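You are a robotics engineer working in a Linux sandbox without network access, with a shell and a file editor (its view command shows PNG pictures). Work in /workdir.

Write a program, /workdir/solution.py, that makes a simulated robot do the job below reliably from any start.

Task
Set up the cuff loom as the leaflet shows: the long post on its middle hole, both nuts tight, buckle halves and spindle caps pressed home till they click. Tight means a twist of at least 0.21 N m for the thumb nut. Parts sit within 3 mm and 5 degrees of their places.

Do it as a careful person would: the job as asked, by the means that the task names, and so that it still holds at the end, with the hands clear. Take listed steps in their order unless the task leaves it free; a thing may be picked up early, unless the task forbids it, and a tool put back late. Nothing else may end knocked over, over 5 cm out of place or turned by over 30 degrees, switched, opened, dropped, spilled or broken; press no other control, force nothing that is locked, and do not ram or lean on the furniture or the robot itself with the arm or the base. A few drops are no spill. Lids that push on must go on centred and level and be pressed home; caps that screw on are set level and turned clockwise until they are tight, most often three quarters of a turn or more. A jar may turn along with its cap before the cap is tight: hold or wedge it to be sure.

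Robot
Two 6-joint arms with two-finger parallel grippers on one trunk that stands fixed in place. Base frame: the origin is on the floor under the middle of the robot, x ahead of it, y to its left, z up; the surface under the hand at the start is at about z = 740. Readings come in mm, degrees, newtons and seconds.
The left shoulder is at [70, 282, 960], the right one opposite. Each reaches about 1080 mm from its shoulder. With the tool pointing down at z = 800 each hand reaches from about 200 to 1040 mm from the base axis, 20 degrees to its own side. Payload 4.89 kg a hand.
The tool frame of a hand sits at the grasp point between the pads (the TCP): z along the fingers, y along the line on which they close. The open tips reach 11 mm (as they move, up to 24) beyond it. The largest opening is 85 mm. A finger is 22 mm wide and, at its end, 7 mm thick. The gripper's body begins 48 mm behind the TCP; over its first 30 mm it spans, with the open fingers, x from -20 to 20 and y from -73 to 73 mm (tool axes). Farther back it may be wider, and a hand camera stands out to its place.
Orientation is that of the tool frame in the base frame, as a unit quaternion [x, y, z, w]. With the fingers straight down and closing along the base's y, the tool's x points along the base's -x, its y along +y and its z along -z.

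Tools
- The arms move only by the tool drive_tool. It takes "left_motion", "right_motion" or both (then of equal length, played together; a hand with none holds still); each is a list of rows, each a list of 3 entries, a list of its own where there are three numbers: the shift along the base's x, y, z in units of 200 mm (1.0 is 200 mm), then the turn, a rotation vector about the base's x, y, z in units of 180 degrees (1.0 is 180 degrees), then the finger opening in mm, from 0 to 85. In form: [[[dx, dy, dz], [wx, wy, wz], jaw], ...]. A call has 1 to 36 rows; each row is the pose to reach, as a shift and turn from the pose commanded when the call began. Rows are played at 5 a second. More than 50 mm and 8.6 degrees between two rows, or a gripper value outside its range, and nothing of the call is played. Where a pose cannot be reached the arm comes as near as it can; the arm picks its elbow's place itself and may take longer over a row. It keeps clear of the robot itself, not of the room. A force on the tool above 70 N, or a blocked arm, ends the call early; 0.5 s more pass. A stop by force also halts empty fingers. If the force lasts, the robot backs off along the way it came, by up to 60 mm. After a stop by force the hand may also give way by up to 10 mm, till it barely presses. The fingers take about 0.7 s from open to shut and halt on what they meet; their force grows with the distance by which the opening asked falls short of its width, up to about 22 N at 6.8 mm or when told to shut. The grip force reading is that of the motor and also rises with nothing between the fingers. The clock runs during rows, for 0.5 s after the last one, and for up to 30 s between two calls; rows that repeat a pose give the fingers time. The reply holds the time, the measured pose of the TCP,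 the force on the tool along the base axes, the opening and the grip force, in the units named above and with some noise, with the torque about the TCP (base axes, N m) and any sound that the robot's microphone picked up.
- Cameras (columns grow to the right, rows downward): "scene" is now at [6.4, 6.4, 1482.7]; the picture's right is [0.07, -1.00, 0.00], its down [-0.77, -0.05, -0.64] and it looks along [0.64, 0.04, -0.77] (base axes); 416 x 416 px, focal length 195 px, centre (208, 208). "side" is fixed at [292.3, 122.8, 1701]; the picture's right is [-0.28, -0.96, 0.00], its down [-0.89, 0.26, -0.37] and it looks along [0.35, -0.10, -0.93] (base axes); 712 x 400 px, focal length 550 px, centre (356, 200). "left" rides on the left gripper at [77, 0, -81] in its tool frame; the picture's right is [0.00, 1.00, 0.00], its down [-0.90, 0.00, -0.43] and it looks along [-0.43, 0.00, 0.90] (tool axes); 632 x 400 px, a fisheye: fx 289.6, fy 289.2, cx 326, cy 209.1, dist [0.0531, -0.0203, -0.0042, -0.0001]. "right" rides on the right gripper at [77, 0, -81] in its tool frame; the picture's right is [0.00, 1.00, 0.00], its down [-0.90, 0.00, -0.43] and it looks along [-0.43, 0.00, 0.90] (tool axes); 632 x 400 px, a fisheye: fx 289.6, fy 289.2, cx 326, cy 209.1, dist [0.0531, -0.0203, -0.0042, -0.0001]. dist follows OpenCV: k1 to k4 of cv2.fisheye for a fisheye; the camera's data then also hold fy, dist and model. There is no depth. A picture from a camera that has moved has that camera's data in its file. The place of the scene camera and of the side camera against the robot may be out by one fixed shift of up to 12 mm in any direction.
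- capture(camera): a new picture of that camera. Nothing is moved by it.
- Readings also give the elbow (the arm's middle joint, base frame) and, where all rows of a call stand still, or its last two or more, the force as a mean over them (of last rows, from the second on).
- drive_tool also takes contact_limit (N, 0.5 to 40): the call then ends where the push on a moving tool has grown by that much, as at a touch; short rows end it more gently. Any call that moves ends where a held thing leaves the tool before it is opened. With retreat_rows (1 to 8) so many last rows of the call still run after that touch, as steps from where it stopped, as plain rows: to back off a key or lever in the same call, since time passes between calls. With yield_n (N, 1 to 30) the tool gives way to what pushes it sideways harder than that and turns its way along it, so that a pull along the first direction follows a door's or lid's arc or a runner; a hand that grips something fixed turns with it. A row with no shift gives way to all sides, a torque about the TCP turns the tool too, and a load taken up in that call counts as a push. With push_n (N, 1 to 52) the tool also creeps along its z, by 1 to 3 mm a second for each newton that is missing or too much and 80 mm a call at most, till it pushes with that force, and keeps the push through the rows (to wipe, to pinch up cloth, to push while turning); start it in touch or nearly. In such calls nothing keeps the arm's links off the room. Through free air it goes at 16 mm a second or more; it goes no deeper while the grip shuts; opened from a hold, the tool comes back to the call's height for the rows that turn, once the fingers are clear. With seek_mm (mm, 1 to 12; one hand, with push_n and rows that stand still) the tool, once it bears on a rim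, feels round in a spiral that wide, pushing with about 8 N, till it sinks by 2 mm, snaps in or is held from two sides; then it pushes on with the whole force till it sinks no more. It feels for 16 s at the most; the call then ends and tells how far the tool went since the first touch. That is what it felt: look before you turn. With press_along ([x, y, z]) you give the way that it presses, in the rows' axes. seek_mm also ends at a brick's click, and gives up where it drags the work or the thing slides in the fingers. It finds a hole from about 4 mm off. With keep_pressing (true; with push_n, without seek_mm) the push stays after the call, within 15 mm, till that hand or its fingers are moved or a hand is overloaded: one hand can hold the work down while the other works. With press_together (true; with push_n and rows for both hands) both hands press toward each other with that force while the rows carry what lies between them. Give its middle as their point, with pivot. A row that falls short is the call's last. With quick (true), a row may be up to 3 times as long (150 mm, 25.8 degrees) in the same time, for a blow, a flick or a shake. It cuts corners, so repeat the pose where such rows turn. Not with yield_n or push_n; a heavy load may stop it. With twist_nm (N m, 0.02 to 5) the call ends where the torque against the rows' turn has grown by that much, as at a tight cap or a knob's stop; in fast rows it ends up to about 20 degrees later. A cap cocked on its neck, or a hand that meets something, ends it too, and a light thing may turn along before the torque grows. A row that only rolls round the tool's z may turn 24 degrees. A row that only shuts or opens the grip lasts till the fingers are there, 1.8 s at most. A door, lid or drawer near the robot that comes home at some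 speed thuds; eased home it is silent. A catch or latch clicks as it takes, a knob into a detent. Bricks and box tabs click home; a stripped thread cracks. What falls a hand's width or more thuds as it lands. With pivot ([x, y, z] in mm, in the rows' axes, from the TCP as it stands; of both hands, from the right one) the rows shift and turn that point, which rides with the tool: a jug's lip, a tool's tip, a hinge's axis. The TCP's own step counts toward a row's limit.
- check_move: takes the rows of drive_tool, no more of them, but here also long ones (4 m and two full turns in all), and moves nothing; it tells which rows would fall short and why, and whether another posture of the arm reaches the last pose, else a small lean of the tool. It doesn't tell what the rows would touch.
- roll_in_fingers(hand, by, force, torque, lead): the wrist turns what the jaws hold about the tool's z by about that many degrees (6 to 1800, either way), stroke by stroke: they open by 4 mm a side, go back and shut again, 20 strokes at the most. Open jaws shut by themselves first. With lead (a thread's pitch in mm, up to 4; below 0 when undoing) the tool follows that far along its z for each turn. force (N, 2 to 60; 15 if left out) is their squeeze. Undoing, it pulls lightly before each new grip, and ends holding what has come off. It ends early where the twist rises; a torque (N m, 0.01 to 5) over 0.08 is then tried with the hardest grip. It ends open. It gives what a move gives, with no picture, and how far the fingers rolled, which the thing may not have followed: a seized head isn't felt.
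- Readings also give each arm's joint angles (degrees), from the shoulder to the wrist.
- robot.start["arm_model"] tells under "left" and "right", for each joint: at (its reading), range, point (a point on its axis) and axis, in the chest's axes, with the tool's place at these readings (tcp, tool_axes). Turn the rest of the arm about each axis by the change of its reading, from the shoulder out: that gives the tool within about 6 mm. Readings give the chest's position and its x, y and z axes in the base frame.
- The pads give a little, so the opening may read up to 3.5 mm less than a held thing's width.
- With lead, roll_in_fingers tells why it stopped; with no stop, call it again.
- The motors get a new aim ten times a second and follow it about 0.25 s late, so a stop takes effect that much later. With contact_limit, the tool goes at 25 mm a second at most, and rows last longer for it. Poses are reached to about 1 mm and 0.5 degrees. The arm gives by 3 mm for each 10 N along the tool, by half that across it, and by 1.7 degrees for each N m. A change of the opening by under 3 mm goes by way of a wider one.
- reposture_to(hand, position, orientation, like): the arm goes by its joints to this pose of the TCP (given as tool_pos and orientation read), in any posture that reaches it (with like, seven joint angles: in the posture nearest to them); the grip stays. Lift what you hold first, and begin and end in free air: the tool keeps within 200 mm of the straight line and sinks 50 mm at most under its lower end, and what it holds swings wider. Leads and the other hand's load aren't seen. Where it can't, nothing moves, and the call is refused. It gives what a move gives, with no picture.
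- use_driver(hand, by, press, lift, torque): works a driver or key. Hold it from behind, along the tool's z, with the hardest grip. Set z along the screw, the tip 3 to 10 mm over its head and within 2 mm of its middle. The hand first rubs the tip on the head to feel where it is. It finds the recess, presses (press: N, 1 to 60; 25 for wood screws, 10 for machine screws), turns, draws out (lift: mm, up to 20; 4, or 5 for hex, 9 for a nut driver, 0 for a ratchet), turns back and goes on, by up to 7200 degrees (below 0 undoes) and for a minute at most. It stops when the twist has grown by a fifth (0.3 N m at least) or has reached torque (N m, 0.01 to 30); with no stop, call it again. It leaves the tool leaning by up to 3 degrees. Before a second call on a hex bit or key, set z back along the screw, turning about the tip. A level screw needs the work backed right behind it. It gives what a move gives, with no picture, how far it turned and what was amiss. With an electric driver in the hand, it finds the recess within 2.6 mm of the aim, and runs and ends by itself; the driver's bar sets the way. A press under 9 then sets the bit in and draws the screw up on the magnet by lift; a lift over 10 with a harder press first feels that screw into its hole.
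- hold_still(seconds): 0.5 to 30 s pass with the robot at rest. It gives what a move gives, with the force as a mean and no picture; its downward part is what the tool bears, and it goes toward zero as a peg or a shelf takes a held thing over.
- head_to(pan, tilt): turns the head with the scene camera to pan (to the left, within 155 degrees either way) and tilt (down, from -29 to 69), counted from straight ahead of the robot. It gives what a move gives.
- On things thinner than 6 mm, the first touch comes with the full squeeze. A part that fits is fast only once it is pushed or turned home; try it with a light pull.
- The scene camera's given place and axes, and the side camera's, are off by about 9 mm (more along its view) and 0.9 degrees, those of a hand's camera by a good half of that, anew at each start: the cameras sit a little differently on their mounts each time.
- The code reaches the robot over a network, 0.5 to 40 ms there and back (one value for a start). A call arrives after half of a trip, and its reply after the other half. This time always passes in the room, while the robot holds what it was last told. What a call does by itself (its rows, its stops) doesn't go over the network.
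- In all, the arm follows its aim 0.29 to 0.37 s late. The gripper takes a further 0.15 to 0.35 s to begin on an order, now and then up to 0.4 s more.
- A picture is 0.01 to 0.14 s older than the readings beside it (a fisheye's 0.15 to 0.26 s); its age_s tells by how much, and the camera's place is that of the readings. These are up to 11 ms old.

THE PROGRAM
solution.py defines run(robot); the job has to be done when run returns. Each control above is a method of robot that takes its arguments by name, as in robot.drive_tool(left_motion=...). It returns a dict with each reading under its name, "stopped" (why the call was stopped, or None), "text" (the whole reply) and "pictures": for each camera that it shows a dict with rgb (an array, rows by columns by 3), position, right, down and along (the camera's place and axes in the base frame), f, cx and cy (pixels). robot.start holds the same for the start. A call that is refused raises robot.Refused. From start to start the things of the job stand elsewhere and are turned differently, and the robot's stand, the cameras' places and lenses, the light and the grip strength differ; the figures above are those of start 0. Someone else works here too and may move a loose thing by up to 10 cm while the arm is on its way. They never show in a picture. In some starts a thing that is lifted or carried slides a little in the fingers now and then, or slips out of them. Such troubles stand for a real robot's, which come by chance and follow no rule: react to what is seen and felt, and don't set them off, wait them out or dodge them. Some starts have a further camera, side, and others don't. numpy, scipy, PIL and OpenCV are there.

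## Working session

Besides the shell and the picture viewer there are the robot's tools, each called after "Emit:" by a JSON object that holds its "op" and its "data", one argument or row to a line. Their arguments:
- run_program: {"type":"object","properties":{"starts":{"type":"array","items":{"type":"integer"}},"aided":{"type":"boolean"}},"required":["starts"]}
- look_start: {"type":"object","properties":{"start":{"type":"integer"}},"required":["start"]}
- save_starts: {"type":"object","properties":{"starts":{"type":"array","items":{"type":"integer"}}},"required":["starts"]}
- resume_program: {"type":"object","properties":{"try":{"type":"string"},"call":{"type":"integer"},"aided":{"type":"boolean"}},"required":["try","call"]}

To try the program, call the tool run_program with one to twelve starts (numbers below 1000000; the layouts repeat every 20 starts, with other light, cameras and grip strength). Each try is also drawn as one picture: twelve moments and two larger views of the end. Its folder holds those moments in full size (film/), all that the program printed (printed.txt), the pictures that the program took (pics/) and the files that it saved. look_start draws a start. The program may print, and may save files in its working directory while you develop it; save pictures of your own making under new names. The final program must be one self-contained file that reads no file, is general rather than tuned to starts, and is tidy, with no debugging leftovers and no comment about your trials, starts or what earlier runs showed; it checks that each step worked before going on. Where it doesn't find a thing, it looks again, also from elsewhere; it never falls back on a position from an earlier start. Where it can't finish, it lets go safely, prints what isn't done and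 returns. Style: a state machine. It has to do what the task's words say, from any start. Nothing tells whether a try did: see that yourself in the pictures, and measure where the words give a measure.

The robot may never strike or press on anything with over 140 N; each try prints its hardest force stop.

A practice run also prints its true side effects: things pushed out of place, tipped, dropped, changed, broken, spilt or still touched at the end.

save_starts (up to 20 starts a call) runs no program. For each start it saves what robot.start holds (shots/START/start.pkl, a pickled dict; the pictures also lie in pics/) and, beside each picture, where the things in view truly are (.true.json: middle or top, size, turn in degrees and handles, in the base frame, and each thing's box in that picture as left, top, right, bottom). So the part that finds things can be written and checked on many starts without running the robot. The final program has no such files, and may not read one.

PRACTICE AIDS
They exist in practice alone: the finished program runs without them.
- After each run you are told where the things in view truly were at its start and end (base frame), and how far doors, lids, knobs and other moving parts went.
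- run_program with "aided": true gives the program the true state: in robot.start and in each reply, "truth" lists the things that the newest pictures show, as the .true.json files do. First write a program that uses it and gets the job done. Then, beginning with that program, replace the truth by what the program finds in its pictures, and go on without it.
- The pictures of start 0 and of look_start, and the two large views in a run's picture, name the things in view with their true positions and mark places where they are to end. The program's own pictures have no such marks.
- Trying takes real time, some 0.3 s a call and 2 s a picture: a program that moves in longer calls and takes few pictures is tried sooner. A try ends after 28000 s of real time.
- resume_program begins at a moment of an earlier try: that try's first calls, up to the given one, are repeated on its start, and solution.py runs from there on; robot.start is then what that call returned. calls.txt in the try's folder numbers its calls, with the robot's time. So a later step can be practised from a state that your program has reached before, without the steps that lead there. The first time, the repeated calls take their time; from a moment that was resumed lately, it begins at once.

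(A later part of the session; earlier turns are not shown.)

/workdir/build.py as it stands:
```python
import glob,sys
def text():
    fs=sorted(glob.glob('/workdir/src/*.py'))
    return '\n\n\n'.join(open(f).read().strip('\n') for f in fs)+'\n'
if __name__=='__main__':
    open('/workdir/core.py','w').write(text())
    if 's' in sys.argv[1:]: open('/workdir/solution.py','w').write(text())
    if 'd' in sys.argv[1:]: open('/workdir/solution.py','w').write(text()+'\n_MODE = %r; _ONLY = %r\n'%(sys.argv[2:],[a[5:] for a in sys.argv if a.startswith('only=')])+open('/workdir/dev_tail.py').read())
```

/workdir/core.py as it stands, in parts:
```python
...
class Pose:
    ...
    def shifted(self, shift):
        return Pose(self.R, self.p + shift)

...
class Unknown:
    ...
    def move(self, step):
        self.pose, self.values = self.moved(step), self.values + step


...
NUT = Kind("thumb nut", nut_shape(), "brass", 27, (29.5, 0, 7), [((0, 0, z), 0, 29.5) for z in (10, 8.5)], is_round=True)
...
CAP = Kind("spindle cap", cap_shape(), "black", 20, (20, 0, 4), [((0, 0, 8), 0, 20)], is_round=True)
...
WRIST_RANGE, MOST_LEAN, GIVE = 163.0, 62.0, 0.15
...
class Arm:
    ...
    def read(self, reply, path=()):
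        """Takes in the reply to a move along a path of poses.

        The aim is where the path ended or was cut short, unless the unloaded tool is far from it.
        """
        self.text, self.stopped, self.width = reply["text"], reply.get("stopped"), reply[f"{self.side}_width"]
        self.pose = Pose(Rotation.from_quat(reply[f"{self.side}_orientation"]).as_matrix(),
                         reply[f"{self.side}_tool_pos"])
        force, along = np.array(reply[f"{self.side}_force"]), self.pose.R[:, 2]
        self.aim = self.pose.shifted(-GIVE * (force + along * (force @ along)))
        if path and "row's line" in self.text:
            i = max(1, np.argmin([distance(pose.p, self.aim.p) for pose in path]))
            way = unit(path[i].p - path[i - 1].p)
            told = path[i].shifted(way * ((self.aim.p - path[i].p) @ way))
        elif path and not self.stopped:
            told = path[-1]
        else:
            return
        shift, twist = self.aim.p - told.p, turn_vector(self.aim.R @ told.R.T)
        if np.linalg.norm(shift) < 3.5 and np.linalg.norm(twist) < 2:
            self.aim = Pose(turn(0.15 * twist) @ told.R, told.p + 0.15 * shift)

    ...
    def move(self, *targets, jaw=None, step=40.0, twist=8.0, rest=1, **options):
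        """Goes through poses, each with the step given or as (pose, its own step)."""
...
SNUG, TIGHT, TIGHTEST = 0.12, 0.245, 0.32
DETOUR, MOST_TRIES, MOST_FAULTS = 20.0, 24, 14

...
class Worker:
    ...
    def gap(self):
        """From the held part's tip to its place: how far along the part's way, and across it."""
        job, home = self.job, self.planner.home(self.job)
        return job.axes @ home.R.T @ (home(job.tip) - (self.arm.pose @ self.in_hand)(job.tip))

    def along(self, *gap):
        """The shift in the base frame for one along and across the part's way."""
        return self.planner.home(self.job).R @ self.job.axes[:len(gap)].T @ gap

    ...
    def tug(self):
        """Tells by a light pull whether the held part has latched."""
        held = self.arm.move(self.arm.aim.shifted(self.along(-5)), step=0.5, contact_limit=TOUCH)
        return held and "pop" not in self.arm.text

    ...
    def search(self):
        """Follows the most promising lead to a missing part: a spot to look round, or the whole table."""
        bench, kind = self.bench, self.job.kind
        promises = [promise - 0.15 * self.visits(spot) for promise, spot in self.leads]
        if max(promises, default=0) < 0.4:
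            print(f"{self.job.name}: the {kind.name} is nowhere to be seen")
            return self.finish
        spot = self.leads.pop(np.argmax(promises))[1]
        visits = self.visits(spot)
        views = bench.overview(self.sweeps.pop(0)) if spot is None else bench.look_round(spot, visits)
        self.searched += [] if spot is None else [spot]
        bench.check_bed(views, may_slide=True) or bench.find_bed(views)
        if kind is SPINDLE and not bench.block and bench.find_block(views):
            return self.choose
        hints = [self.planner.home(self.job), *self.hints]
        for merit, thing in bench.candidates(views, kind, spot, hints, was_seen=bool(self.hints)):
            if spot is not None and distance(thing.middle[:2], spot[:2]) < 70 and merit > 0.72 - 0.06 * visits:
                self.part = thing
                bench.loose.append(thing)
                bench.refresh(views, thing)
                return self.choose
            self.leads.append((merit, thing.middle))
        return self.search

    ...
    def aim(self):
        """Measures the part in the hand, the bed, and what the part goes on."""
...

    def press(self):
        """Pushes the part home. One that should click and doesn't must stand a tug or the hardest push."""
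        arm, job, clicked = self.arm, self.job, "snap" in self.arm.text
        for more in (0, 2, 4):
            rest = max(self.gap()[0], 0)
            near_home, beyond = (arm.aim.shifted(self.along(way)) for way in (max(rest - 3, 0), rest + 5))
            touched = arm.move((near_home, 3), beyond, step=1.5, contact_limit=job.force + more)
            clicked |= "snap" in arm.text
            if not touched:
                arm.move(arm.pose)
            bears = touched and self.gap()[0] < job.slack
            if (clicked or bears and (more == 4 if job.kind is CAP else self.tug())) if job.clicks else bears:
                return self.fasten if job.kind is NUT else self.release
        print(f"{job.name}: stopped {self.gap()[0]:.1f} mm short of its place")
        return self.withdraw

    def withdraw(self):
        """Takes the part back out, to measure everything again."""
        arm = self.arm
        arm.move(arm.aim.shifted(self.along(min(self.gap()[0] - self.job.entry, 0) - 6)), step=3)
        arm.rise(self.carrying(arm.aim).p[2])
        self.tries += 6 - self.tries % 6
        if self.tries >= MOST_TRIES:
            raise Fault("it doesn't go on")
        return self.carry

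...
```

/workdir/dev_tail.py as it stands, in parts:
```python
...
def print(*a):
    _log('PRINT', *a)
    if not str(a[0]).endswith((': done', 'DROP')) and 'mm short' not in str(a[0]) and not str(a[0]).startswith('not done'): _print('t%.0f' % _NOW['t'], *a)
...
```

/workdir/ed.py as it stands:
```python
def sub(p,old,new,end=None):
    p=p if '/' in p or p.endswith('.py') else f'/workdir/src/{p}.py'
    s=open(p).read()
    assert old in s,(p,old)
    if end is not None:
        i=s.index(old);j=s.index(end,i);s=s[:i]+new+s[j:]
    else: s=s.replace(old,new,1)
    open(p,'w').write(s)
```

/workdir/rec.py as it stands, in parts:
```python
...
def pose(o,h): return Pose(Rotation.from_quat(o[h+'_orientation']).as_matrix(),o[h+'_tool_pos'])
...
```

Emit:
{"op": "run_program", "data": {
  "starts": [81,82,83,84,85,86,87,88,89,90],
  "aided": true
}}

```text
start 81: the program ran to its end; ended at 8659 s after 1923 calls; force stops 0; side effects: none; picture: runs/024_start81/film.png
truly, at the start (base frame, mm): cuff loom bed middle [494.0, 89.0, 761.0], turned -78.0 degrees; short post middle [660.0, -36.0, 770.0], turned 93.0 degrees; long post middle [683.0, 274.0, 770.0], turned -124.0 degrees; bobbin spindle middle [698.0, 126.0, 781.0], turned 90.0 degrees; orange bobbin middle [693.0, 406.0, 762.0], turned -96.0 degrees; bobbin spindle middle [698.0, 74.0, 781.0], turned 90.0 degrees; green bobbin middle [643.0, -192.0, 762.0], turned 73.0 degrees; red buckle tongue middle [499.0, -193.0, 746.0], turned -9.0 degrees; red buckle socket middle [421.0, 384.0, 746.0], turned -139.0 degrees; thumb nut middle [620.0, 448.0, 747.0], turned -42.0 degrees; thumb nut middle [436.0, -224.0, 747.0], turned 117.0 degrees; spindle cap middle [652.0, 65.0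, 749.0], turned -168.0 degrees; spindle cap middle [751.0, -112.0, 749.0], turned 54.0 degrees; guide plate middle [628.0, -300.0, 745.0], turned -98.0 degrees; pin block middle [523.0, -310.0, 752.0], turned -78.0 degrees; ball post middle [643.0, -385.0, 756.0], turned -90.0 degrees
truly, at the end (base frame, mm): cuff loom bed middle [493.0, 88.0, 761.0], turned -78.0 degrees; short post middle [431.0, 237.0, 788.0], turned -75.0 degrees; long post middle [490.0, -47.0, 788.0], turned 94.0 degrees; bobbin spindle middle [335.0, -1.0, 777.0], turned 130.0 degrees; orange bobbin middle [335.0, -1.0, 780.0], turned -55.0 degrees; bobbin spindle middle [546.0, 53.0, 782.0], turned 112.0 degrees; green bobbin middle [546.0, 53.0, 784.0], turned 74.0 degrees; red buckle tongue middle [439.0, 197.0, 812.0], turned 11.0 degrees; red buckle socket middle [477.0, 16.0, 812.0], turned -11.0 degrees; thumb nut middle [425.0, 263.0, 773.0], turned -145.0 degrees; thumb nut middle [497.0, -80.0, 773.0], turned -169.0 degrees; spindle cap middle [335.0, -1.0, 814.0], turned -127.0 degrees; spindle cap middle [751.0, -112.0, 749.0], turned 54.0 degrees; frame pin middle [515.0, -592.0, 801.0], turned 90.0 degrees; frame pin middle [550.0, -611.0, 801.0], turned 90.0 degrees; purple sample bracelet middle [422.0, 577.0, 749.0], turned 132.0 degrees
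t868 cap of the orange bobbin: it doesn't go on
t1041 cap of the orange bobbin: it doesn't go on
t3135 cap of the orange bobbin: it doesn't go on
t3300 cap of the orange bobbin: it doesn't go on
t5876 cap of the orange bobbin: it doesn't go on
t6046 cap of the orange bobbin: it doesn't go on
t8627 cap of the orange bobbin: the spindle cap is nowhere to be seen
real 13741 s, sim 8658 s, calls 1923, pics 632

start 82: the program ran to its end; ended at 868 s after 282 calls; force stops 0; side effects: none; picture: runs/024_start82/film.png
truly, at the start (base frame, mm): cuff loom bed middle [572.0, -103.0, 761.0], turned -97.0 degrees; short post middle [748.0, -220.0, 770.0], turned 77.0 degrees; long post middle [738.0, 121.0, 770.0], turned -88.0 degrees; bobbin spindle middle [798.0, -74.0, 781.0], turned 90.0 degrees; orange bobbin middle [498.0, 247.0, 762.0], turned 5.0 degrees; bobbin spindle middle [798.0, -126.0, 781.0], turned 90.0 degrees; green bobbin middle [833.0, -281.0, 762.0], turned 131.0 degrees; red buckle tongue middle [733.0, -337.0, 746.0], turned -20.0 degrees; red buckle socket middle [598.0, 175.0, 746.0], turned 175.0 degrees; thumb nut middle [816.0, 33.0, 747.0], turned 82.0 degrees; thumb nut middle [838.0, -23.0, 747.0], turned -125.0 degrees; spindle cap middle [640.0, 278.0, 749.0], turned 22.0 degrees; spindle cap middle [943.0, -327.0, 749.0], turned 125.0 degrees; pin block middle [623.0, -510.0, 752.0], turned -78.0 degrees; white sample bracelet middle [644.0, 373.0, 749.0], turned -58.0 degrees; purple sample bracelet middle [522.0, 377.0, 749.0], turned 132.0 degrees
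truly, at the end (base frame, mm): cuff loom bed middle [572.0, -103.0, 761.0], turned -97.0 degrees; short post middle [559.0, 58.0, 788.0], turned -94.0 degrees; long post middle [525.0, -230.0, 788.0], turned 89.0 degrees; bobbin spindle middle [610.0, -153.0, 782.0], turned 94.0 degrees; orange bobbin middle [620.0, -64.0, 784.0], turned 9.0 degrees; bobbin spindle middle [620.0, -63.0, 782.0], turned 94.0 degrees; green bobbin middle [611.0, -153.0, 784.0], turned 134.0 degrees; red buckle tongue middle [554.0, 17.0, 812.0], turned -8.0 degrees; red buckle socket middle [532.0, -166.0, 813.0], turned 111.0 degrees; thumb nut middle [562.0, 85.0, 773.0], turned -43.0 degrees; thumb nut middle [522.0, -263.0, 773.0], turned -55.0 degrees; spindle cap middle [620.0, -63.0, 818.0], turned -15.0 degrees; spindle cap middle [610.0, -153.0, 818.0], turned 128.0 degrees; yellow sample bracelet middle [406.0, 503.0, 749.0], turned -128.0 degrees; teal tier middle [543.0, 500.0, 761.0], turned -86.0 degrees; pink tier middle [398.0, 380.0, 761.0], turned -103.0 degrees
t360 nut of the long post: the fingers closed to 0 mm, not on the part
real 1156 s, sim 868 s, calls 282, pics 53

start 83: the program ran to its end; ended at 791 s after 262 calls; force stops 0; side effects: none; picture: runs/024_start83/film.png
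truly, at the start (base frame, mm): cuff loom bed middle [554.0, 50.0, 761.0], turned -90.0 degrees; short post middle [652.0, -70.0, 770.0], turned 110.0 degrees; long post middle [633.0, 214.0, 770.0], turned -101.0 degrees; bobbin spindle middle [698.0, 76.0, 781.0], turned 90.0 degrees; orange bobbin middle [742.0, 166.0, 762.0], turned 24.0 degrees; bobbin spindle middle [698.0, 24.0, 781.0], turned 90.0 degrees; green bobbin middle [685.0, -171.0, 762.0], turned -164.0 degrees; red buckle tongue middle [540.0, -234.0, 746.0], turned -4.0 degrees; red buckle socket middle [654.0, 328.0, 746.0], turned -154.0 degrees; thumb nut middle [392.0, 139.0, 747.0], turned -166.0 degrees; thumb nut middle [603.0, -222.0, 747.0], turned 12.0 degrees; spindle cap middle [705.0, 232.0, 749.0], turned 70.0 degrees; spindle cap middle [441.0, -132.0, 749.0], turned -111.0 degrees; guide plate middle [628.0, -350.0, 745.0], turned -98.0 degrees; pin block middle [523.0, -360.0, 752.0], turned -78.0 degrees; ball post middle [643.0, -435.0, 756.0], turned -90.0 degrees
truly, at the end (base frame, mm): cuff loom bed middle [554.0, 50.0, 761.0], turned -90.0 degrees; short post middle [523.0, 208.0, 788.0], turned -88.0 degrees; long post middle [523.0, -82.0, 788.0], turned 82.0 degrees; bobbin spindle middle [598.0, 95.0, 782.0], turned 89.0 degrees; orange bobbin middle [598.0, 95.0, 784.0], turned 23.0 degrees; bobbin spindle middle [598.0, 5.0, 782.0], turned 91.0 degrees; green bobbin middle [598.0, 5.0, 784.0], turned -163.0 degrees; red buckle tongue middle [522.0, 167.0, 812.0], turned -1.0 degrees; red buckle socket middle [523.0, -17.0, 812.0], turned 130.0 degrees; thumb nut middle [523.0, 235.0, 773.0], turned 84.0 degrees; thumb nut middle [522.0, -115.0, 773.0], turned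 78.0 degrees; spindle cap middle [598.0, 95.0, 818.0], turned 70.0 degrees; spindle cap middle [598.0, 5.0, 818.0], turned -111.0 degrees; frame pin middle [515.0, -642.0, 801.0], turned 90.0 degrees; purple sample bracelet middle [422.0, 527.0, 749.0], turned 132.0 degrees; frame pin middle [550.0, -661.0, 801.0], turned 90.0 degrees
real 1142 s, sim 791 s, calls 262, pics 46

start 84: the program ran to its end; ended at 3919 s after 840 calls; force stops 0; side effects: none; picture: runs/024_start84/film.png
truly, at the start (base frame, mm): cuff loom bed middle [551.0, 104.0, 761.0], turned -90.0 degrees; short post middle [651.0, -50.0, 770.0], turned 99.0 degrees; long post middle [647.0, 301.0, 770.0], turned -88.0 degrees; bobbin spindle middle [698.0, 126.0, 781.0], turned 90.0 degrees; orange bobbin middle [410.0, 136.0, 762.0], turned -41.0 degrees; bobbin spindle middle [698.0, 74.0, 781.0], turned 90.0 degrees; green bobbin middle [756.0, -51.0, 762.0], turned 76.0 degrees; red buckle tongue middle [636.0, -198.0, 746.0], turned -8.0 degrees; red buckle socket middle [423.0, 350.0, 746.0], turned 156.0 degrees; thumb nut middle [756.0, 298.0, 747.0], turned -139.0 degrees; thumb nut middle [367.0, -83.0, 747.0], turned 28.0 degrees; spindle cap middle [699.0, 200.0, 749.0], turned -164.0 degrees; spindle cap middle [687.0, -143.0, 749.0], turned -128.0 degrees; guide plate middle [628.0, -300.0, 745.0], turned -98.0 degrees; pin block middle [523.0, -310.0, 752.0], turned -78.0 degrees; ball post middle [643.0, -385.0, 756.0], turned -90.0 degrees
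truly, at the end (base frame, mm): cuff loom bed middle [550.0, 104.0, 761.0], turned -90.0 degrees; short post middle [517.0, 262.0, 788.0], turned -89.0 degrees; long post middle [520.0, -28.0, 788.0], turned 91.0 degrees; bobbin spindle middle [280.0, -15.0, 763.0], turned 102.0 degrees; orange bobbin middle [278.0, -16.0, 764.0], turned -77.0 degrees; bobbin spindle middle [594.0, 60.0, 782.0], turned 90.0 degrees; green bobbin middle [594.0, 61.0, 784.0], turned 76.0 degrees; red buckle tongue middle [518.0, 221.0, 812.0], turned -179.0 degrees; red buckle socket middle [519.0, 37.0, 813.0], turned 142.0 degrees; thumb nut middle [520.0, -61.0, 773.0], turned 106.0 degrees; thumb nut middle [517.0, 289.0, 773.0], turned 104.0 degrees; spindle cap middle [245.0, -23.0, 763.0], turned 102.0 degrees; spindle cap middle [687.0, -143.0, 749.0], turned -128.0 degrees; frame pin middle [515.0, -592.0, 801.0], turned 90.0 degrees; frame pin middle [550.0, -611.0, 801.0], turned 90.0 degrees; purple sample bracelet middle [422.0, 577.0, 749.0], turned 132.0 degrees
t828 cap of the orange bobbin: it doesn't go on
t1982 cap of the orange bobbin: the part isn't where it was
t3884 cap of the orange bobbin: the spindle cap is nowhere to be seen
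real 6196 s, sim 3919 s, calls 840, pics 293

start 85: the program ran to its end; ended at 879 s after 297 calls; force stops 0; side effects: none; picture: runs/024_start85/film.png
truly, at the start (base frame, mm): cuff loom bed middle [654.0, 100.0, 761.0], turned -90.0 degrees; short post middle [767.0, -63.0, 770.0], turned 78.0 degrees; long post middle [721.0, 333.0, 770.0], turned -87.0 degrees; bobbin spindle middle [798.0, 126.0, 781.0], turned 90.0 degrees; orange bobbin middle [829.0, 369.0, 762.0], turned 59.0 degrees; bobbin spindle middle [798.0, 74.0, 781.0], turned 90.0 degrees; green bobbin middle [499.0, 51.0, 762.0], turned -54.0 degrees; red buckle tongue middle [499.0, -85.0, 746.0], turned 15.0 degrees; red buckle socket middle [586.0, 365.0, 746.0], turned 171.0 degrees; thumb nut middle [804.0, 218.0, 747.0], turned -90.0 degrees; thumb nut middle [850.0, -116.0, 747.0], turned 60.0 degrees; spindle cap middle [488.0, 316.0, 749.0], turned -177.0 degrees; spindle cap middle [820.0, -177.0, 749.0], turned -170.0 degrees; pin block middle [623.0, -310.0, 752.0], turned -78.0 degrees; guide plate middle [728.0, -300.0, 745.0], turned -98.0 degrees; ball post middle [743.0, -385.0, 756.0], turned -90.0 degrees
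truly, at the end (base frame, mm): cuff loom bed middle [653.0, 100.0, 761.0], turned -90.0 degrees; short post middle [622.0, 258.0, 788.0], turned -91.0 degrees; long post middle [622.0, -32.0, 788.0], turned 85.0 degrees; bobbin spindle middle [697.0, 145.0, 782.0], turned 90.0 degrees; orange bobbin middle [697.0, 145.0, 784.0], turned 60.0 degrees; bobbin spindle middle [697.0, 55.0, 782.0], turned 89.0 degrees; green bobbin middle [697.0, 55.0, 784.0], turned -54.0 degrees; red buckle tongue middle [622.0, 217.0, 812.0], turned -179.0 degrees; red buckle socket middle [622.0, 33.0, 813.0], turned 48.0 degrees; thumb nut middle [622.0, 285.0, 773.0], turned 156.0 degrees; thumb nut middle [622.0, -65.0, 773.0], turned 134.0 degrees; spindle cap middle [697.0, 145.0, 818.0], turned -177.0 degrees; spindle cap middle [697.0, 55.0, 818.0], turned -170.0 degrees; pink tier middle [398.0, 580.0, 761.0], turned -103.0 degrees; purple sample bracelet middle [522.0, 577.0, 749.0], turned 132.0 degrees; frame pin middle [615.0, -592.0, 801.0], turned 90.0 degrees
real 1212 s, sim 879 s, calls 297, pics 48

start 86: the program ran to its end; ended at 3640 s after 897 calls; force stops 0; side effects: none; picture: runs/024_start86/film.png
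truly, at the start (base frame, mm): cuff loom bed middle [604.0, 0.0, 761.0], turned -90.0 degrees; short post middle [680.0, -153.0, 770.0], turned 87.0 degrees; long post middle [668.0, 212.0, 770.0], turned -87.0 degrees; bobbin spindle middle [748.0, 26.0, 781.0], turned 90.0 degrees; orange bobbin middle [646.0, 345.0, 762.0], turned -83.0 degrees; bobbin spindle middle [748.0, -26.0, 781.0], turned 90.0 degrees; green bobbin middle [799.0, -177.0, 762.0], turned -102.0 degrees; red buckle tongue middle [549.0, -290.0, 746.0], turned 16.0 degrees; red buckle socket middle [496.0, 307.0, 746.0], turned 170.0 degrees; thumb nut middle [742.0, 195.0, 747.0], turned 124.0 degrees; thumb nut middle [679.0, -320.0, 747.0], turned -9.0 degrees; spindle cap middle [752.0, 133.0, 749.0], turned 132.0 degrees; spindle cap middle [720.0, 68.0, 749.0], turned -44.0 degrees; pin block middle [573.0, -410.0, 752.0], turned -78.0 degrees; guide plate middle [678.0, -400.0, 745.0], turned -98.0 degrees; white sample bracelet middle [594.0, 473.0, 749.0], turned -58.0 degrees
truly, at the end (base frame, mm): cuff loom bed middle [603.0, 0.0, 761.0], turned -90.0 degrees; short post middle [572.0, 158.0, 788.0], turned -87.0 degrees; long post middle [572.0, -132.0, 788.0], turned 86.0 degrees; bobbin spindle middle [292.0, 21.0, 763.0], turned 68.0 degrees; orange bobbin middle [289.0, 22.0, 764.0], turned -112.0 degrees; bobbin spindle middle [647.0, -45.0, 782.0], turned 90.0 degrees; green bobbin middle [647.0, -44.0, 784.0], turned -103.0 degrees; red buckle tongue middle [572.0, 117.0, 812.0], turned -179.0 degrees; red buckle socket middle [572.0, -68.0, 812.0], turned -164.0 degrees; thumb nut middle [572.0, 185.0, 773.0], turned 8.0 degrees; thumb nut middle [572.0, -165.0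, 773.0], turned 62.0 degrees; spindle cap middle [257.0, 35.0, 763.0], turned 68.0 degrees; spindle cap middle [720.0, 68.0, 749.0], turned -44.0 degrees; purple sample bracelet middle [472.0, 477.0, 749.0], turned 132.0 degrees; teal tier middle [493.0, 600.0, 761.0], turned -86.0 degrees; pink tier middle [348.0, 480.0, 761.0], turned -103.0 degrees
t852 cap of the orange bobbin: it doesn't go on
t1022 cap of the orange bobbin: it doesn't go on
t1200 cap of the orange bobbin: it doesn't go on
t3616 cap of the orange bobbin: the spindle cap is nowhere to be seen
real 5658 s, sim 3640 s, calls 897, pics 262

start 87: the program ran to its end; ended at 3451 s after 836 calls; force stops 0; side effects: none; picture: runs/024_start87/film.png
truly, at the start (base frame, mm): cuff loom bed middle [584.0, -13.0, 761.0], turned -85.0 degrees; short post middle [750.0, -105.0, 770.0], turned 109.0 degrees; long post middle [739.0, 164.0, 770.0], turned -112.0 degrees; bobbin spindle middle [798.0, 26.0, 781.0], turned 90.0 degrees; orange bobbin middle [829.0, 162.0, 762.0], turned -93.0 degrees; bobbin spindle middle [798.0, -26.0, 781.0], turned 90.0 degrees; green bobbin middle [753.0, -319.0, 762.0], turned -112.0 degrees; red buckle tongue middle [540.0, -284.0, 746.0], turned 3.0 degrees; red buckle socket middle [721.0, 296.0, 746.0], turned -172.0 degrees; thumb nut middle [527.0, 269.0, 747.0], turned -1.0 degrees; thumb nut middle [751.0, -218.0, 747.0], turned -39.0 degrees; spindle cap middle [858.0, 40.0, 749.0], turned 130.0 degrees; spindle cap middle [839.0, -148.0, 749.0], turned -89.0 degrees; pin block middle [623.0, -410.0, 752.0], turned -78.0 degrees; guide plate middle [728.0, -400.0, 745.0], turned -98.0 degrees; ball post middle [743.0, -485.0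, 756.0], turned -90.0 degrees
truly, at the end (base frame, mm): cuff loom bed middle [583.0, -13.0, 761.0], turned -85.0 degrees; short post middle [540.0, 142.0, 788.0], turned -83.0 degrees; long post middle [563.0, -147.0, 788.0], turned 91.0 degrees; bobbin spindle middle [370.0, 10.0, 763.0], turned 96.0 degrees; orange bobbin middle [374.0, 11.0, 764.0], turned -84.0 degrees; bobbin spindle middle [631.0, -54.0, 782.0], turned 96.0 degrees; green bobbin middle [631.0, -54.0, 784.0], turned -108.0 degrees; red buckle tongue middle [543.0, 101.0, 812.0], turned -174.0 degrees; red buckle socket middle [557.0, -83.0, 813.0], turned 79.0 degrees; thumb nut middle [537.0, 169.0, 773.0], turned 110.0 degrees; thumb nut middle [566.0, -180.0, 773.0], turned 33.0 degrees; spindle cap middle [858.0, 40.0, 749.0], turned 130.0 degrees; spindle cap middle [407.0, 14.0, 763.0], turned -84.0 degrees; pink tier middle [398.0, 480.0, 761.0], turned -102.0 degrees; yellow sample bracelet middle [406.0, 603.0, 749.0], turned -128.0 degrees; purple sample bracelet middle [521.0, 477.0, 749.0], turned 132.0 degrees
t226 nut of the short post: the part slipped out of the fingers
t1065 cap of the orange bobbin: it doesn't go on
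t1242 cap of the orange bobbin: it doesn't go on
t3422 cap of the orange bobbin: the spindle cap is nowhere to be seen
real 5459 s, sim 3451 s, calls 836, pics 253

start 88: the program ran to its end; ended at 890 s after 296 calls; force stops 0; side effects: none; picture: runs/024_start88/film.png
truly, at the start (base frame, mm): cuff loom bed middle [554.0, -50.0, 761.0], turned -90.0 degrees; short post middle [621.0, -246.0, 770.0], turned 85.0 degrees; long post middle [669.0, 122.0, 770.0], turned -92.0 degrees; bobbin spindle middle [698.0, -24.0, 781.0], turned 90.0 degrees; orange bobbin middle [427.0, 194.0, 762.0], turned 113.0 degrees; bobbin spindle middle [698.0, -76.0, 781.0], turned 90.0 degrees; green bobbin middle [749.0, -266.0, 762.0], turned -164.0 degrees; red buckle tongue middle [523.0, -324.0, 746.0], turned -17.0 degrees; red buckle socket middle [525.0, 270.0, 746.0], turned -155.0 degrees; thumb nut middle [592.0, 260.0, 747.0], turned -3.0 degrees; thumb nut middle [423.0, -163.0, 747.0], turned 37.0 degrees; spindle cap middle [753.0, 71.0, 749.0], turned -55.0 degrees; spindle cap middle [311.0, -179.0, 749.0], turned 14.0 degrees; pin block middle [523.0, -460.0, 752.0], turned -78.0 degrees; guide plate middle [628.0, -450.0, 745.0], turned -98.0 degrees; white sample bracelet middle [544.0, 423.0, 749.0], turned -58.0 degrees
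truly, at the end (base frame, mm): cuff loom bed middle [553.0, -50.0, 761.0], turned -90.0 degrees; short post middle [523.0, 108.0, 788.0], turned -89.0 degrees; long post middle [522.0, -182.0, 788.0], turned 82.0 degrees; bobbin spindle middle [597.0, -95.0, 782.0], turned 90.0 degrees; orange bobbin middle [597.0, -4.0, 784.0], turned 112.0 degrees; bobbin spindle middle [597.0, -5.0, 782.0], turned 89.0 degrees; green bobbin middle [597.0, -95.0, 784.0], turned -164.0 degrees; red buckle tongue middle [523.0, 68.0, 812.0], turned -174.0 degrees; red buckle socket middle [523.0, -117.0, 813.0], turned 166.0 degrees; thumb nut middle [523.0, 135.0, 773.0], turned -121.0 degrees; thumb nut middle [522.0, -215.0, 773.0], turned 99.0 degrees; spindle cap middle [597.0, -95.0, 818.0], turned -55.0 degrees; spindle cap middle [597.0, -5.0, 818.0], turned 44.0 degrees; teal tier middle [443.0, 550.0, 761.0], turned -86.0 degrees; purple sample bracelet middle [421.0, 427.0, 749.0], turned 132.0 degrees; pin block middle [523.0, -460.0, 752.0], turned -78.0 degrees
t541 buckle tongue: the fingers closed to 0 mm, not on the part
real 1223 s, sim 890 s, calls 296, pics 54

start 89: the program ran to its end; ended at 798 s after 260 calls; force stops 0; side effects: none; picture: runs/024_start89/film.png
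truly, at the start (base frame, mm): cuff loom bed middle [654.0, 50.0, 761.0], turned -90.0 degrees; short post middle [721.0, -114.0, 770.0], turned 89.0 degrees; long post middle [760.0, 191.0, 770.0], turned -89.0 degrees; bobbin spindle middle [798.0, 76.0, 781.0], turned 90.0 degrees; orange bobbin middle [794.0, -122.0, 762.0], turned -84.0 degrees; bobbin spindle middle [798.0, 24.0, 781.0], turned 90.0 degrees; green bobbin middle [444.0, -162.0, 762.0], turned -47.0 degrees; red buckle tongue middle [621.0, -271.0, 746.0], turned -14.0 degrees; red buckle socket middle [696.0, 310.0, 746.0], turned -175.0 degrees; thumb nut middle [738.0, 367.0, 747.0], turned -119.0 degrees; thumb nut middle [540.0, -66.0, 747.0], turned -73.0 degrees; spindle cap middle [819.0, 183.0, 749.0], turned -178.0 degrees; spindle cap middle [546.0, -295.0, 749.0], turned -152.0 degrees; pin block middle [623.0, -360.0, 752.0], turned -78.0 degrees; guide plate middle [728.0, -350.0, 745.0], turned -98.0 degrees; white sample bracelet middle [644.0, 523.0, 749.0], turned -58.0 degrees
truly, at the end (base frame, mm): cuff loom bed middle [654.0, 50.0, 761.0], turned -90.0 degrees; short post middle [622.0, 208.0, 788.0], turned -89.0 degrees; long post middle [623.0, -82.0, 788.0], turned 83.0 degrees; bobbin spindle middle [698.0, 95.0, 782.0], turned 90.0 degrees; orange bobbin middle [698.0, 95.0, 784.0], turned -83.0 degrees; bobbin spindle middle [698.0, 5.0, 782.0], turned 90.0 degrees; green bobbin middle [698.0, 6.0, 784.0], turned -47.0 degrees; red buckle tongue middle [622.0, 167.0, 812.0], turned -179.0 degrees; red buckle socket middle [623.0, -17.0, 813.0], turned 129.0 degrees; thumb nut middle [622.0, 235.0, 773.0], turned 138.0 degrees; thumb nut middle [623.0, -115.0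, 773.0], turned 0.0 degrees; spindle cap middle [698.0, 5.0, 818.0], turned -178.0 degrees; spindle cap middle [698.0, 95.0, 818.0], turned -152.0 degrees; pink tier middle [398.0, 530.0, 761.0], turned -103.0 degrees; purple sample bracelet middle [522.0, 527.0, 749.0], turned 132.0 degrees; yellow sample bracelet middle [406.0, 653.0, 749.0], turned -128.0 degrees
real 1144 s, sim 798 s, calls 260, pics 46

start 90: the program ran to its end; ended at 906 s after 306 calls; force stops 0; side effects: none; picture: runs/024_start90/film.png
truly, at the start (base frame, mm): cuff loom bed middle [469.0, 95.0, 761.0], turned -85.0 degrees; short post middle [617.0, -119.0, 770.0], turned 79.0 degrees; long post middle [670.0, 308.0, 770.0], turned -86.0 degrees; bobbin spindle middle [698.0, 126.0, 781.0], turned 90.0 degrees; orange bobbin middle [672.0, -20.0, 762.0], turned -76.0 degrees; bobbin spindle middle [698.0, 74.0, 781.0], turned 90.0 degrees; green bobbin middle [748.0, -106.0, 762.0], turned -16.0 degrees; red buckle tongue middle [569.0, -201.0, 746.0], turned 8.0 degrees; red buckle socket middle [408.0, 370.0, 746.0], turned -173.0 degrees; thumb nut middle [679.0, 479.0, 747.0], turned 178.0 degrees; thumb nut middle [635.0, -228.0, 747.0], turned 25.0 degrees; spindle cap middle [501.0, 441.0, 749.0], turned -33.0 degrees; spindle cap middle [680.0, -136.0, 749.0], turned 89.0 degrees; white sample bracelet middle [544.0, 573.0, 749.0], turned -58.0 degrees; pin block middle [523.0, -310.0, 752.0], turned -78.0 degrees; guide plate middle [628.0, -300.0, 745.0], turned -98.0 degrees
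truly, at the end (base frame, mm): cuff loom bed middle [468.0, 95.0, 761.0], turned -85.0 degrees; short post middle [423.0, 250.0, 788.0], turned -82.0 degrees; long post middle [449.0, -39.0, 788.0], turned 87.0 degrees; bobbin spindle middle [507.0, 144.0, 782.0], turned 85.0 degrees; orange bobbin middle [507.0, 143.0, 784.0], turned -80.0 degrees; bobbin spindle middle [515.0, 54.0, 782.0], turned 85.0 degrees; green bobbin middle [515.0, 54.0, 784.0], turned -12.0 degrees; red buckle tongue middle [427.0, 209.0, 812.0], turned 176.0 degrees; red buckle socket middle [443.0, 25.0, 812.0], turned 162.0 degrees; thumb nut middle [420.0, 276.0, 773.0], turned 71.0 degrees; thumb nut middle [452.0, -72.0, 773.0], turned 151.0 degrees; spindle cap middle [507.0, 144.0, 818.0], turned -38.0 degrees; spindle cap middle [515.0, 54.0, 818.0], turned 94.0 degrees; frame pin middle [515.0, -592.0, 801.0], turned 90.0 degrees; frame pin middle [550.0, -611.0, 801.0], turned 90.0 degrees; purple sample bracelet middle [422.0, 577.0, 749.0], turned 132.0 degrees
t151 long post: the part slipped out of the fingers
t543 buckle tongue: the part slipped out of the fingers
real 1209 s, sim 906 s, calls 306, pics 59
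```

```bash
cd /workdir; grep -c "deaf" runs/024_start*/log.txt; for r in 81 84; do awk '/^STATE press (cap|buckle)/{p=1;n++} /^STATE (check|carry)/{p=0} p&&n<=3' runs/024_start$r/log.txt | sed -e 's/yaw.*tilt [0-9.]* //' -e "s/Tz.*j6 [-0-9.]*//" -e 's/ (.*hand): the force.*//' | cut -c1-150; done
```

```text
runs/024_start81/log.txt:3
runs/024_start82/log.txt:0
runs/024_start83/log.txt:0
runs/024_start84/log.txt:3
runs/024_start85/log.txt:0
runs/024_start86/log.txt:3
runs/024_start87/log.txt:3
runs/024_start88/log.txt:0
runs/024_start89/log.txt:0
runs/024_start90/log.txt:0
STATE press buckle tongue t519
   (deaf to a snap)
   #144 r t522 [442.1 182.2 832. ] F [ 0.3 -1.9 -0.6]  {'contact_limit': 12} | heard: xxxx | stopped in row 13
        land [ 0.55 -0.18 -0.24] gap [0.85 0.18 0.47]
   #145 r t524 [442.1 182.1 832. ] F [-0.8  0.6 -0.6]  {'contact_limit': 4.0} | stopped in row 6
        land [ 0.36  0.19 -0.23] gap [0.95 0.27 0.47]
STATE release buckle tongue t524
   #146 r t525 [442.1 182.2 832. ] F [ 0.2  0.  -0.4]  
        land [ 0.31  0.25 -0.21]
   #147 r t527 [443.  182.9 904.1] F [0.5 0.2 0.8]  
        land [1.04 0.81 0.04]
STATE press buckle socket t563
   (deaf to a snap)
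   #161 l t566 [475.   24.9 833. ] F [0.3 0.6 0.1]  {'contact_limit': 12} | heard: xxxx | stopped in row 13
        land [ 0.59  0.21 -0.51] gap [ 0.53 -0.66  0.39]
   #162 l t568 [474.9  24.9 833. ] F [-0.6  0.1  0.2]  {'contact_limit': 4.0} | stopped in row 4
        land [ 0.42  0.12 -0.42] gap [ 0.54 -0.61  0.38]
STATE release buckle socket t568
   #163 l t569 [474.9  24.9 833. ] F [-0.5  0.   0.7]  
        land [ 0.34  0.1  -0.33]
   #164 l t572 [474.7  25.1 903.8] F [1.  0.5 0.2]  
        land [ 0.14  0.27 -0.25]
STATE press cap of the orange bobbin t768
   (deaf to a snap)
   #251 l t770 [524.9 141.  837.6] F [ 0.3  1.5 10.7]  {'contact_limit': 12} | heard: xxxx
        land [0.41 0.49 5.32] gap [ 0.58 -0.89  0.54]
   #252 l t772 [524.6 141.7 837.6] F [ 0.2 -1.2  1.4]  
        land [-0.25  0.57  0.06] gap [ 0.57 -0.73  1.23]
   #253 l t774 [525.4 141.1 837.5] F [0.9 0.5 1. ]  {'contact_limit': 14} | stopped in row 6
        land [ 0.49 -0.02  0.01] gap [ 0.47 -1.4   0.53]
   #254 l t775 [525.3 141.  837.4] F [-0.7  0.7 13.8]  {'contact_limit': 16}
        land [ 0.25 -0.13  5.19] gap [ 0.38 -1.46  0.48]
   #255 l t776 [525.4 141.  837.4] F [-0.5  0.8  3.3]  
        land [0.07 0.02 0.15] gap [ 0.38 -1.56  0.46]
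PRINT cap of the orange bobbin: stopped 0.4 mm short of its place
STATE withdraw cap of the orange bobbin t776
   #256 l t779 [525.  141.8 852.4] F [-0.3 -0.1 -0.2]  
        land [-0.11  0.83 -0.41] gap [15.37 -1.55  1.43]
   #257 l t780 [525.  140.9 869. ] F [ 0.2  0.4 -0.8]  
        land [-0.09 -0.05  0.63] gap [31.98 -1.56  0.68]
STATE press buckle tongue t531
   (deaf to a snap)
   #147 r t534 [517.6 207.1 832. ] F [ 0.2 -1.1  0.3]  {'contact_limit': 12} | heard: xxxx | stopped in row 13
        land [-0.15 -0.17 -0.43] gap [0.8  0.06 0.48]
   #148 r t536 [517.5 207.  832. ] F [-0.5 -0.2 -0.4]  {'contact_limit': 4.0} | stopped in row 4
        land [-0.22 -0.03 -0.39] gap [0.9  0.02 0.48]
STATE release buckle tongue t536
   #149 r t537 [517.5 207.1 832.1] F [-0.2  0.3 -0.1]  
        land [-0.2   0.06 -0.25]
   #150 r t539 [518.8 205.8 903.1] F [ 0.  -0.7 -0.1]  
        land [ 0.94 -1.07 -0.85]
STATE press buckle socket t580
   (deaf to a snap)
   #165 l t584 [519.3  43.8 830.4] F [-0.6  1.6 -0.5]  {'contact_limit': 12} | heard: xxxx | stopped in row 13
        land [-0.15  0.24 -0.62] gap [ 0.39 -0.11  0.48]
   #166 l t585 [519.2  43.8 830.3] F [ 0.1 -0.5  0.5]  {'contact_limit': 4.0} | stopped in row 6
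        land [-0.21 -0.08 -0.59] gap [ 0.37 -0.03  0.54]
STATE release buckle socket t585
   #167 l t587 [519.2  43.9 830.3] F [-0.3  0.3  0.5]  
        land [-0.19  0.03 -0.48]
   #168 l t589 [518.7  44.1 904.4] F [ 0.3  0.3 -0.1]  
        land [-0.58  0.2   0.25]
STATE press cap of the orange bobbin t760
   (deaf to a snap)
   #245 l t762 [594.7 150.4 837.4] F [ 0.3 -0.7  1.4]  {'contact_limit': 12} | heard: xxxx | stopped in row 8
        land [0.95 0.01 0.43] gap [ 0.44 -1.33  0.36]
   #246 l t764 [594.7 150.3 837.3] F [-0.4  0.1 13.4]  {'contact_limit': 14}
        land [ 0.75 -0.05  5.51] gap [ 0.34 -1.44  0.21]
   #247 l t765 [595.3 150.4 837.4] F [-1.1  0.6  3.6]  
        land [0.48 0.1  0.25] gap [ 0.44 -1.98  0.3 ]
   #248 l t767 [595.9 151.1 837.2] F [-0.4 -1.1 12.1]  {'contact_limit': 16}
        land [0.87 0.68 5.2 ] gap [ 0.23 -2.7   0.88]
   #249 l t768 [596.6 151.9 837.6] F [-1.2 -2.  -0.3]  
        land [0.57 0.63 0.33] gap [ 0.63 -3.35  1.62]
PRINT cap of the orange bobbin: stopped 0.6 mm short of its place
STATE withdraw cap of the orange bobbin t768
   #250 l t770 [595.8 150.9 852.8] F [ 0.2  0.4 -0.1]  
        land [-0.08 -0.36  0.13] gap [15.83 -2.73  0.67]
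   #251 l t771 [596.4 151.  868.5] F [ 0.1  0.8 -0.1]  
        land [ 0.45 -0.2   0.27] gap [31.52 -3.47  0.69]
```

```bash
cd /workdir && python3 - <<'E'
from ed import sub
sub('e_arm','''        force, along = np.array(reply[f"{self.side}_force"]), self.pose.R[:, 2]
        self.aim = self.pose.shifted(-GIVE * (force + along * (force @ along)))
''','''        self.time, self.force, along = reply["time_s"], np.array(reply[f"{self.side}_force"]), self.pose.R[:, 2]
        self.aim = self.pose.shifted(-GIVE * (self.force + along * (self.force @ along)))
''')
sub('i_work','''    def press(self):''','''    def press(self):
        """Pushes the part home. If it should click and doesn't, it must stand a tug, or bear a second time."""
        arm, job, clicked = self.arm, self.job, "snap" in self.arm.text
        for more in (0, 2, 4):
            rest = max(self.gap()[0], 0)
            near_home, beyond = (arm.aim.shifted(self.along(way)) for way in (max(rest - 3, 0), rest + 5))
            touched = arm.move((near_home, 3), beyond, step=1.5, contact_limit=job.force + more)
            clicked |= "snap" in arm.text
            home = (touched or -arm.force @ self.along(1) > 0.6 * job.force) and self.gap()[0] < job.slack
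            if not touched:
                arm.move(arm.pose)
            if job.clicks:
                home = clicked or home and (more > 0 if job.kind is CAP else self.tug())
            if home:
                return self.fasten if job.kind is NUT else self.release
        print(f"{job.name}: stopped {self.gap()[0]:.1f} mm short of its place")
        return self.withdraw

''',end='''    def withdraw(self)''')
sub('i_work','''        if max(promises, default=0) < 0.4:''','''        if max(promises, default=0) < 0.4 or max(arm.time for arm in self.arms) > PATIENCE:''')
sub('g_jobs','DETOUR, MOST_TRIES, MOST_FAULTS = 20.0, 24, 14','DETOUR, MOST_TRIES, MOST_FAULTS, PATIENCE = 20.0, 24, 14, 2700.0')
E
python3 build.py; cat lg.sh; cat story.py | head -30; for r in 82 83 85 88 89 90; do awk '/^STATE press/{p=1;printf "%s: ", $3" "$4;next} /^STATE/{if(p)print ""; p=0} p&&/#/{printf "%s ", (/stopped in/?"T":"n")} p&&/gap/{match($0,/gap \[ *-?[0-9.]+/); printf "%s; ", substr($0,RSTART+5,RLENGTH-5)}' runs/024_start$r/log.txt | tr '\n' '|'; echo; done
```

```text
#!/bin/bash
# usage: lg.sh run from-pattern n  : compact log
awk -v p="$2" '$0~p{f=1} f' /workdir/runs/$1*/log.txt | sed -e 's/the force on the tool changed by as much as was asked.*/TOUCH/' -e 's/the torque grew.*/TWIST/' -e "s/'contact_limit'/cl/" -e 's/  */ /g' | awk '/^ land/{printf " %s",$0;next}{printf "\n%s",$0}' | cut -c1-${4:-230} | head -${3:-60}
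import re,sys,glob
def nums(s): return [float(x) for x in re.findall(r'-?\d+\.?\d*',s)]
def story(run,job):
    L=open(glob.glob(f'/workdir/runs/{run}/log.txt')[0]).read().split('\n');on=False;state=None;out=[];pic=0;last=None;prev=None
    for l in L:
        if l.startswith('STATE'):
            prev=state;state=l.split()[1];name=' '.join(l.split()[2:-1]);on=job in name
            if on and state=='search': out.append('\n  ')
            if on and state=='set_down': out.append('SET ')
            if on and state in('approach','press','withdraw'): out.append(state[:4]+' ')
            if on and state=='feel': out.append('f')
            continue
        if 'capture pic' in l: pic=int(l.split()[-1])
        if not on: continue
        s=l.strip()
        if s.startswith('candidates'):
            m=re.search(r'(-?\d\.\d\d) \[(.*?)\] t(\d+)',s);t=re.search(r'truth-est \[(.*?)\] tilt (\d+)',s)
            d=sum(x*x for x in nums(t[1]))**.5 if t else -1
            out.append('p%d %s (%s) t%s/%s d%.0f '%(pic-1,m[1],','.join('%d'%x for x in nums(m[2])),m[3],t and t[2],d))
        elif s.startswith('taking') and state=='pick':
            x=nums(s);out.append('[take c%.0f %s z%.0f lean%.0f pen%.0f] '%(x[0],s.split()[3][0],x[3],180-x[5],x[8]))
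        elif s.startswith('held merit'):
            t=re.search(r'truth-est \[(.*?)\] tilt (\d+)',s);out.append('held %s t/%s d%.0f '%(s.split()[2],t and t[2],sum(x*x for x in nums(t[1]))**.5 if t else -1))
        elif s.startswith('PRINT'):
            m=s.split(': ')[-1];out.append('<%s> '%m[:26].replace('the fingers ','').replace('the part ',''))
            if 'done' in m or 'GIVING' in m: out.append('\n')
        elif state=='set_down' and 'contact_limit' in s:
            x=nums(s.split('[')[1]+s.split(']')[1]);out.append('down z%.0f lean%.0f%s '%(x[2],x[4],'' if 'stopped' in s else ' NOTOUCH'))
    print(run[-2:],''.join(out).strip())
if __name__=='__main__':
short post: T -0.08; |long post: T -0.07; |nut of: T 0.36; |nut of: T  0.47; |buckle tongue: T 0.55; |buckle socket: T 0.86; |spindle of: T  0.13; |spindle of: T  0.53; |orange bobbin: T  0.36; |green bobbin: T -0.44; |cap of: n  0.26; n  0.37; |cap of: T 0.7; |
short post: T -0.13; |long post: T  0.36; |nut of: T  1.15; |nut of: T  0.55; |buckle tongue: T 0.66; |buckle socket: T  0.52; |spindle of: T  0.32; |spindle of: T  0.45; |orange bobbin: T  0.14; |green bobbin: T -0.16; |cap of: n  0.23; n  0.33; |cap of: n  0.48; n  0.58; |
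short post: T -0.33; |long post: n -0.52; n -0.52; n -0.52; n -0.52; n -0.52; n -0.34; |long post: n -0.47; n -0.47; n -0.38; n -0.38; n -0.29; n -0.47; |long post: T  0.34; |nut of: T  0.6; |nut of: T 0.6; |buckle tongue: T  0.39; |buckle socket: T  0.11; |spindle of: T 0.3; |spindle of: T  0.05; |orange bobbin: T -0.11; |green bobbin: T -0.06; |cap of: n  0.28; n  0.38; |cap of: n  0.34; n  0.34; |
short post: T -0.51; |long post: T 3.64; n -0.06; n -0.04; n -0.06; n -0.06; |long post: T -0.23; |nut of: T  0.53; |nut of: T 0.51; |buckle tongue: T  0.88; |buckle socket: T  0.74; |spindle of: T  0.12; |spindle of: T  0.41; |orange bobbin: T  0.25; |green bobbin: T -0.09; |cap of: n  0.45; n  0.45; |cap of: n  0.64; n  0.64; |
short post: T -0.01; |long post: T 0.15; |nut of: T  0.43; |nut of: T  0.58; |buckle tongue: T  0.9; |buckle socket: T 0.26; |spindle of: T  0.08; |spindle of: T  0.35; |orange bobbin: T  0.19; |green bobbin: T  0.29; |cap of: n  0.45; n  0.45; |cap of: n  0.34; n  0.44; |
short post: T -0.02; |long post: T -0.16; |nut of: T 0.54; |nut of: T 0.7; |buckle tongue: T 0.79; |buckle socket: T -0.01; |spindle of: T  0.23; |spindle of: T -0.14; |orange bobbin: T -0.06; |green bobbin: T  0.18; |cap of: T  0.57; |cap of: n  0.32; n  0.42; |
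```

```bash
cd /workdir && for r in 85 88; do awk '/^STATE press long/{p=1;n++} /^STATE (check|carry|with)/{p=0} p&&n<=1' runs/024_start$r/log.txt | sed -e 's/yaw.*tilt [0-9.]* //' -e "s/Tz.*j6 [-0-9.]*//" -e 's/ (.*hand): the force.*//' | grep -v land| cut -c1-150; done; cat runs/02[234]*/log.txt | awk '/^STATE press/{p=1;k=$3" "$4;next} /^STATE/{p=0} p&&/contact_limit/&&!/stopped/{match($0,/F \[[^]]*\]/); s=substr($0,RSTART+3,RLENGTH-4); split(s,a," "); if(k!~/buckle/) o[k]=o[k]" "a[3]; p=0} END{for(k in o) print k,o[k]}'
```

```text
STATE press long post t169
   #50 l t172 [623.   -1.1 800.3] F [-2.8  1.3  6.7]  {'contact_limit': 10}
   #51 l t173 [623.   -1.1 800.3] F [-0.5  0.  -0.5]  
   #52 l t175 [623.   -1.1 800.3] F [-1.4  1.5  9. ]  {'contact_limit': 12}
   #53 l t176 [623.   -1.1 800.3] F [0.6 0.5 0.8]  
   #54 l t178 [623.   -1.1 800.3] F [-2.5  1.3 11.4]  {'contact_limit': 14}
   #55 l t179 [622.9  -0.7 800.3] F [-0.2 -2.1  1.4]  
PRINT long post: stopped -0.3 mm short of its place
STATE press long post t173
   #52 l t175 [ 523.8 -152.6  803.2] F [-1.   0.8 -0.2]  {'contact_limit': 10} | stopped in row 10
   #53 l t178 [ 523.3 -152.1  799.5] F [-2.   4.2  8.9]  {'contact_limit': 12}
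   #54 l t179 [ 523.1 -152.5  799.7] F [-0.2  1.  -2.6]  
   #55 l t180 [ 523.1 -152.6  799.5] F [-2.4  3.  10.7]  {'contact_limit': 14}
   #56 l t182 [ 523.1 -152.6  799.5] F [0.  0.4 1. ]  
PRINT long post: stopped -0.1 mm short of its place
cap of  11.5 11.4 9.3 12. 11.6 11.4 11.1 10.7 10.8 9.7 11.9 11.6 11.1 10.7 12.2 9.3 10.3 9.5 10. 10.9 11.1 11.7 12. 9.8 11.6 11.2 13.4 10.5 11.2 11.2 10.4 12.6 9.9 10.6 10.5 9.4 12. 9.8 10.5
short post  6.3 7.3 7.5
long post  5.7 6.5 5.8 7.1 6.5 6.4 6.7 5.6 8.9
```

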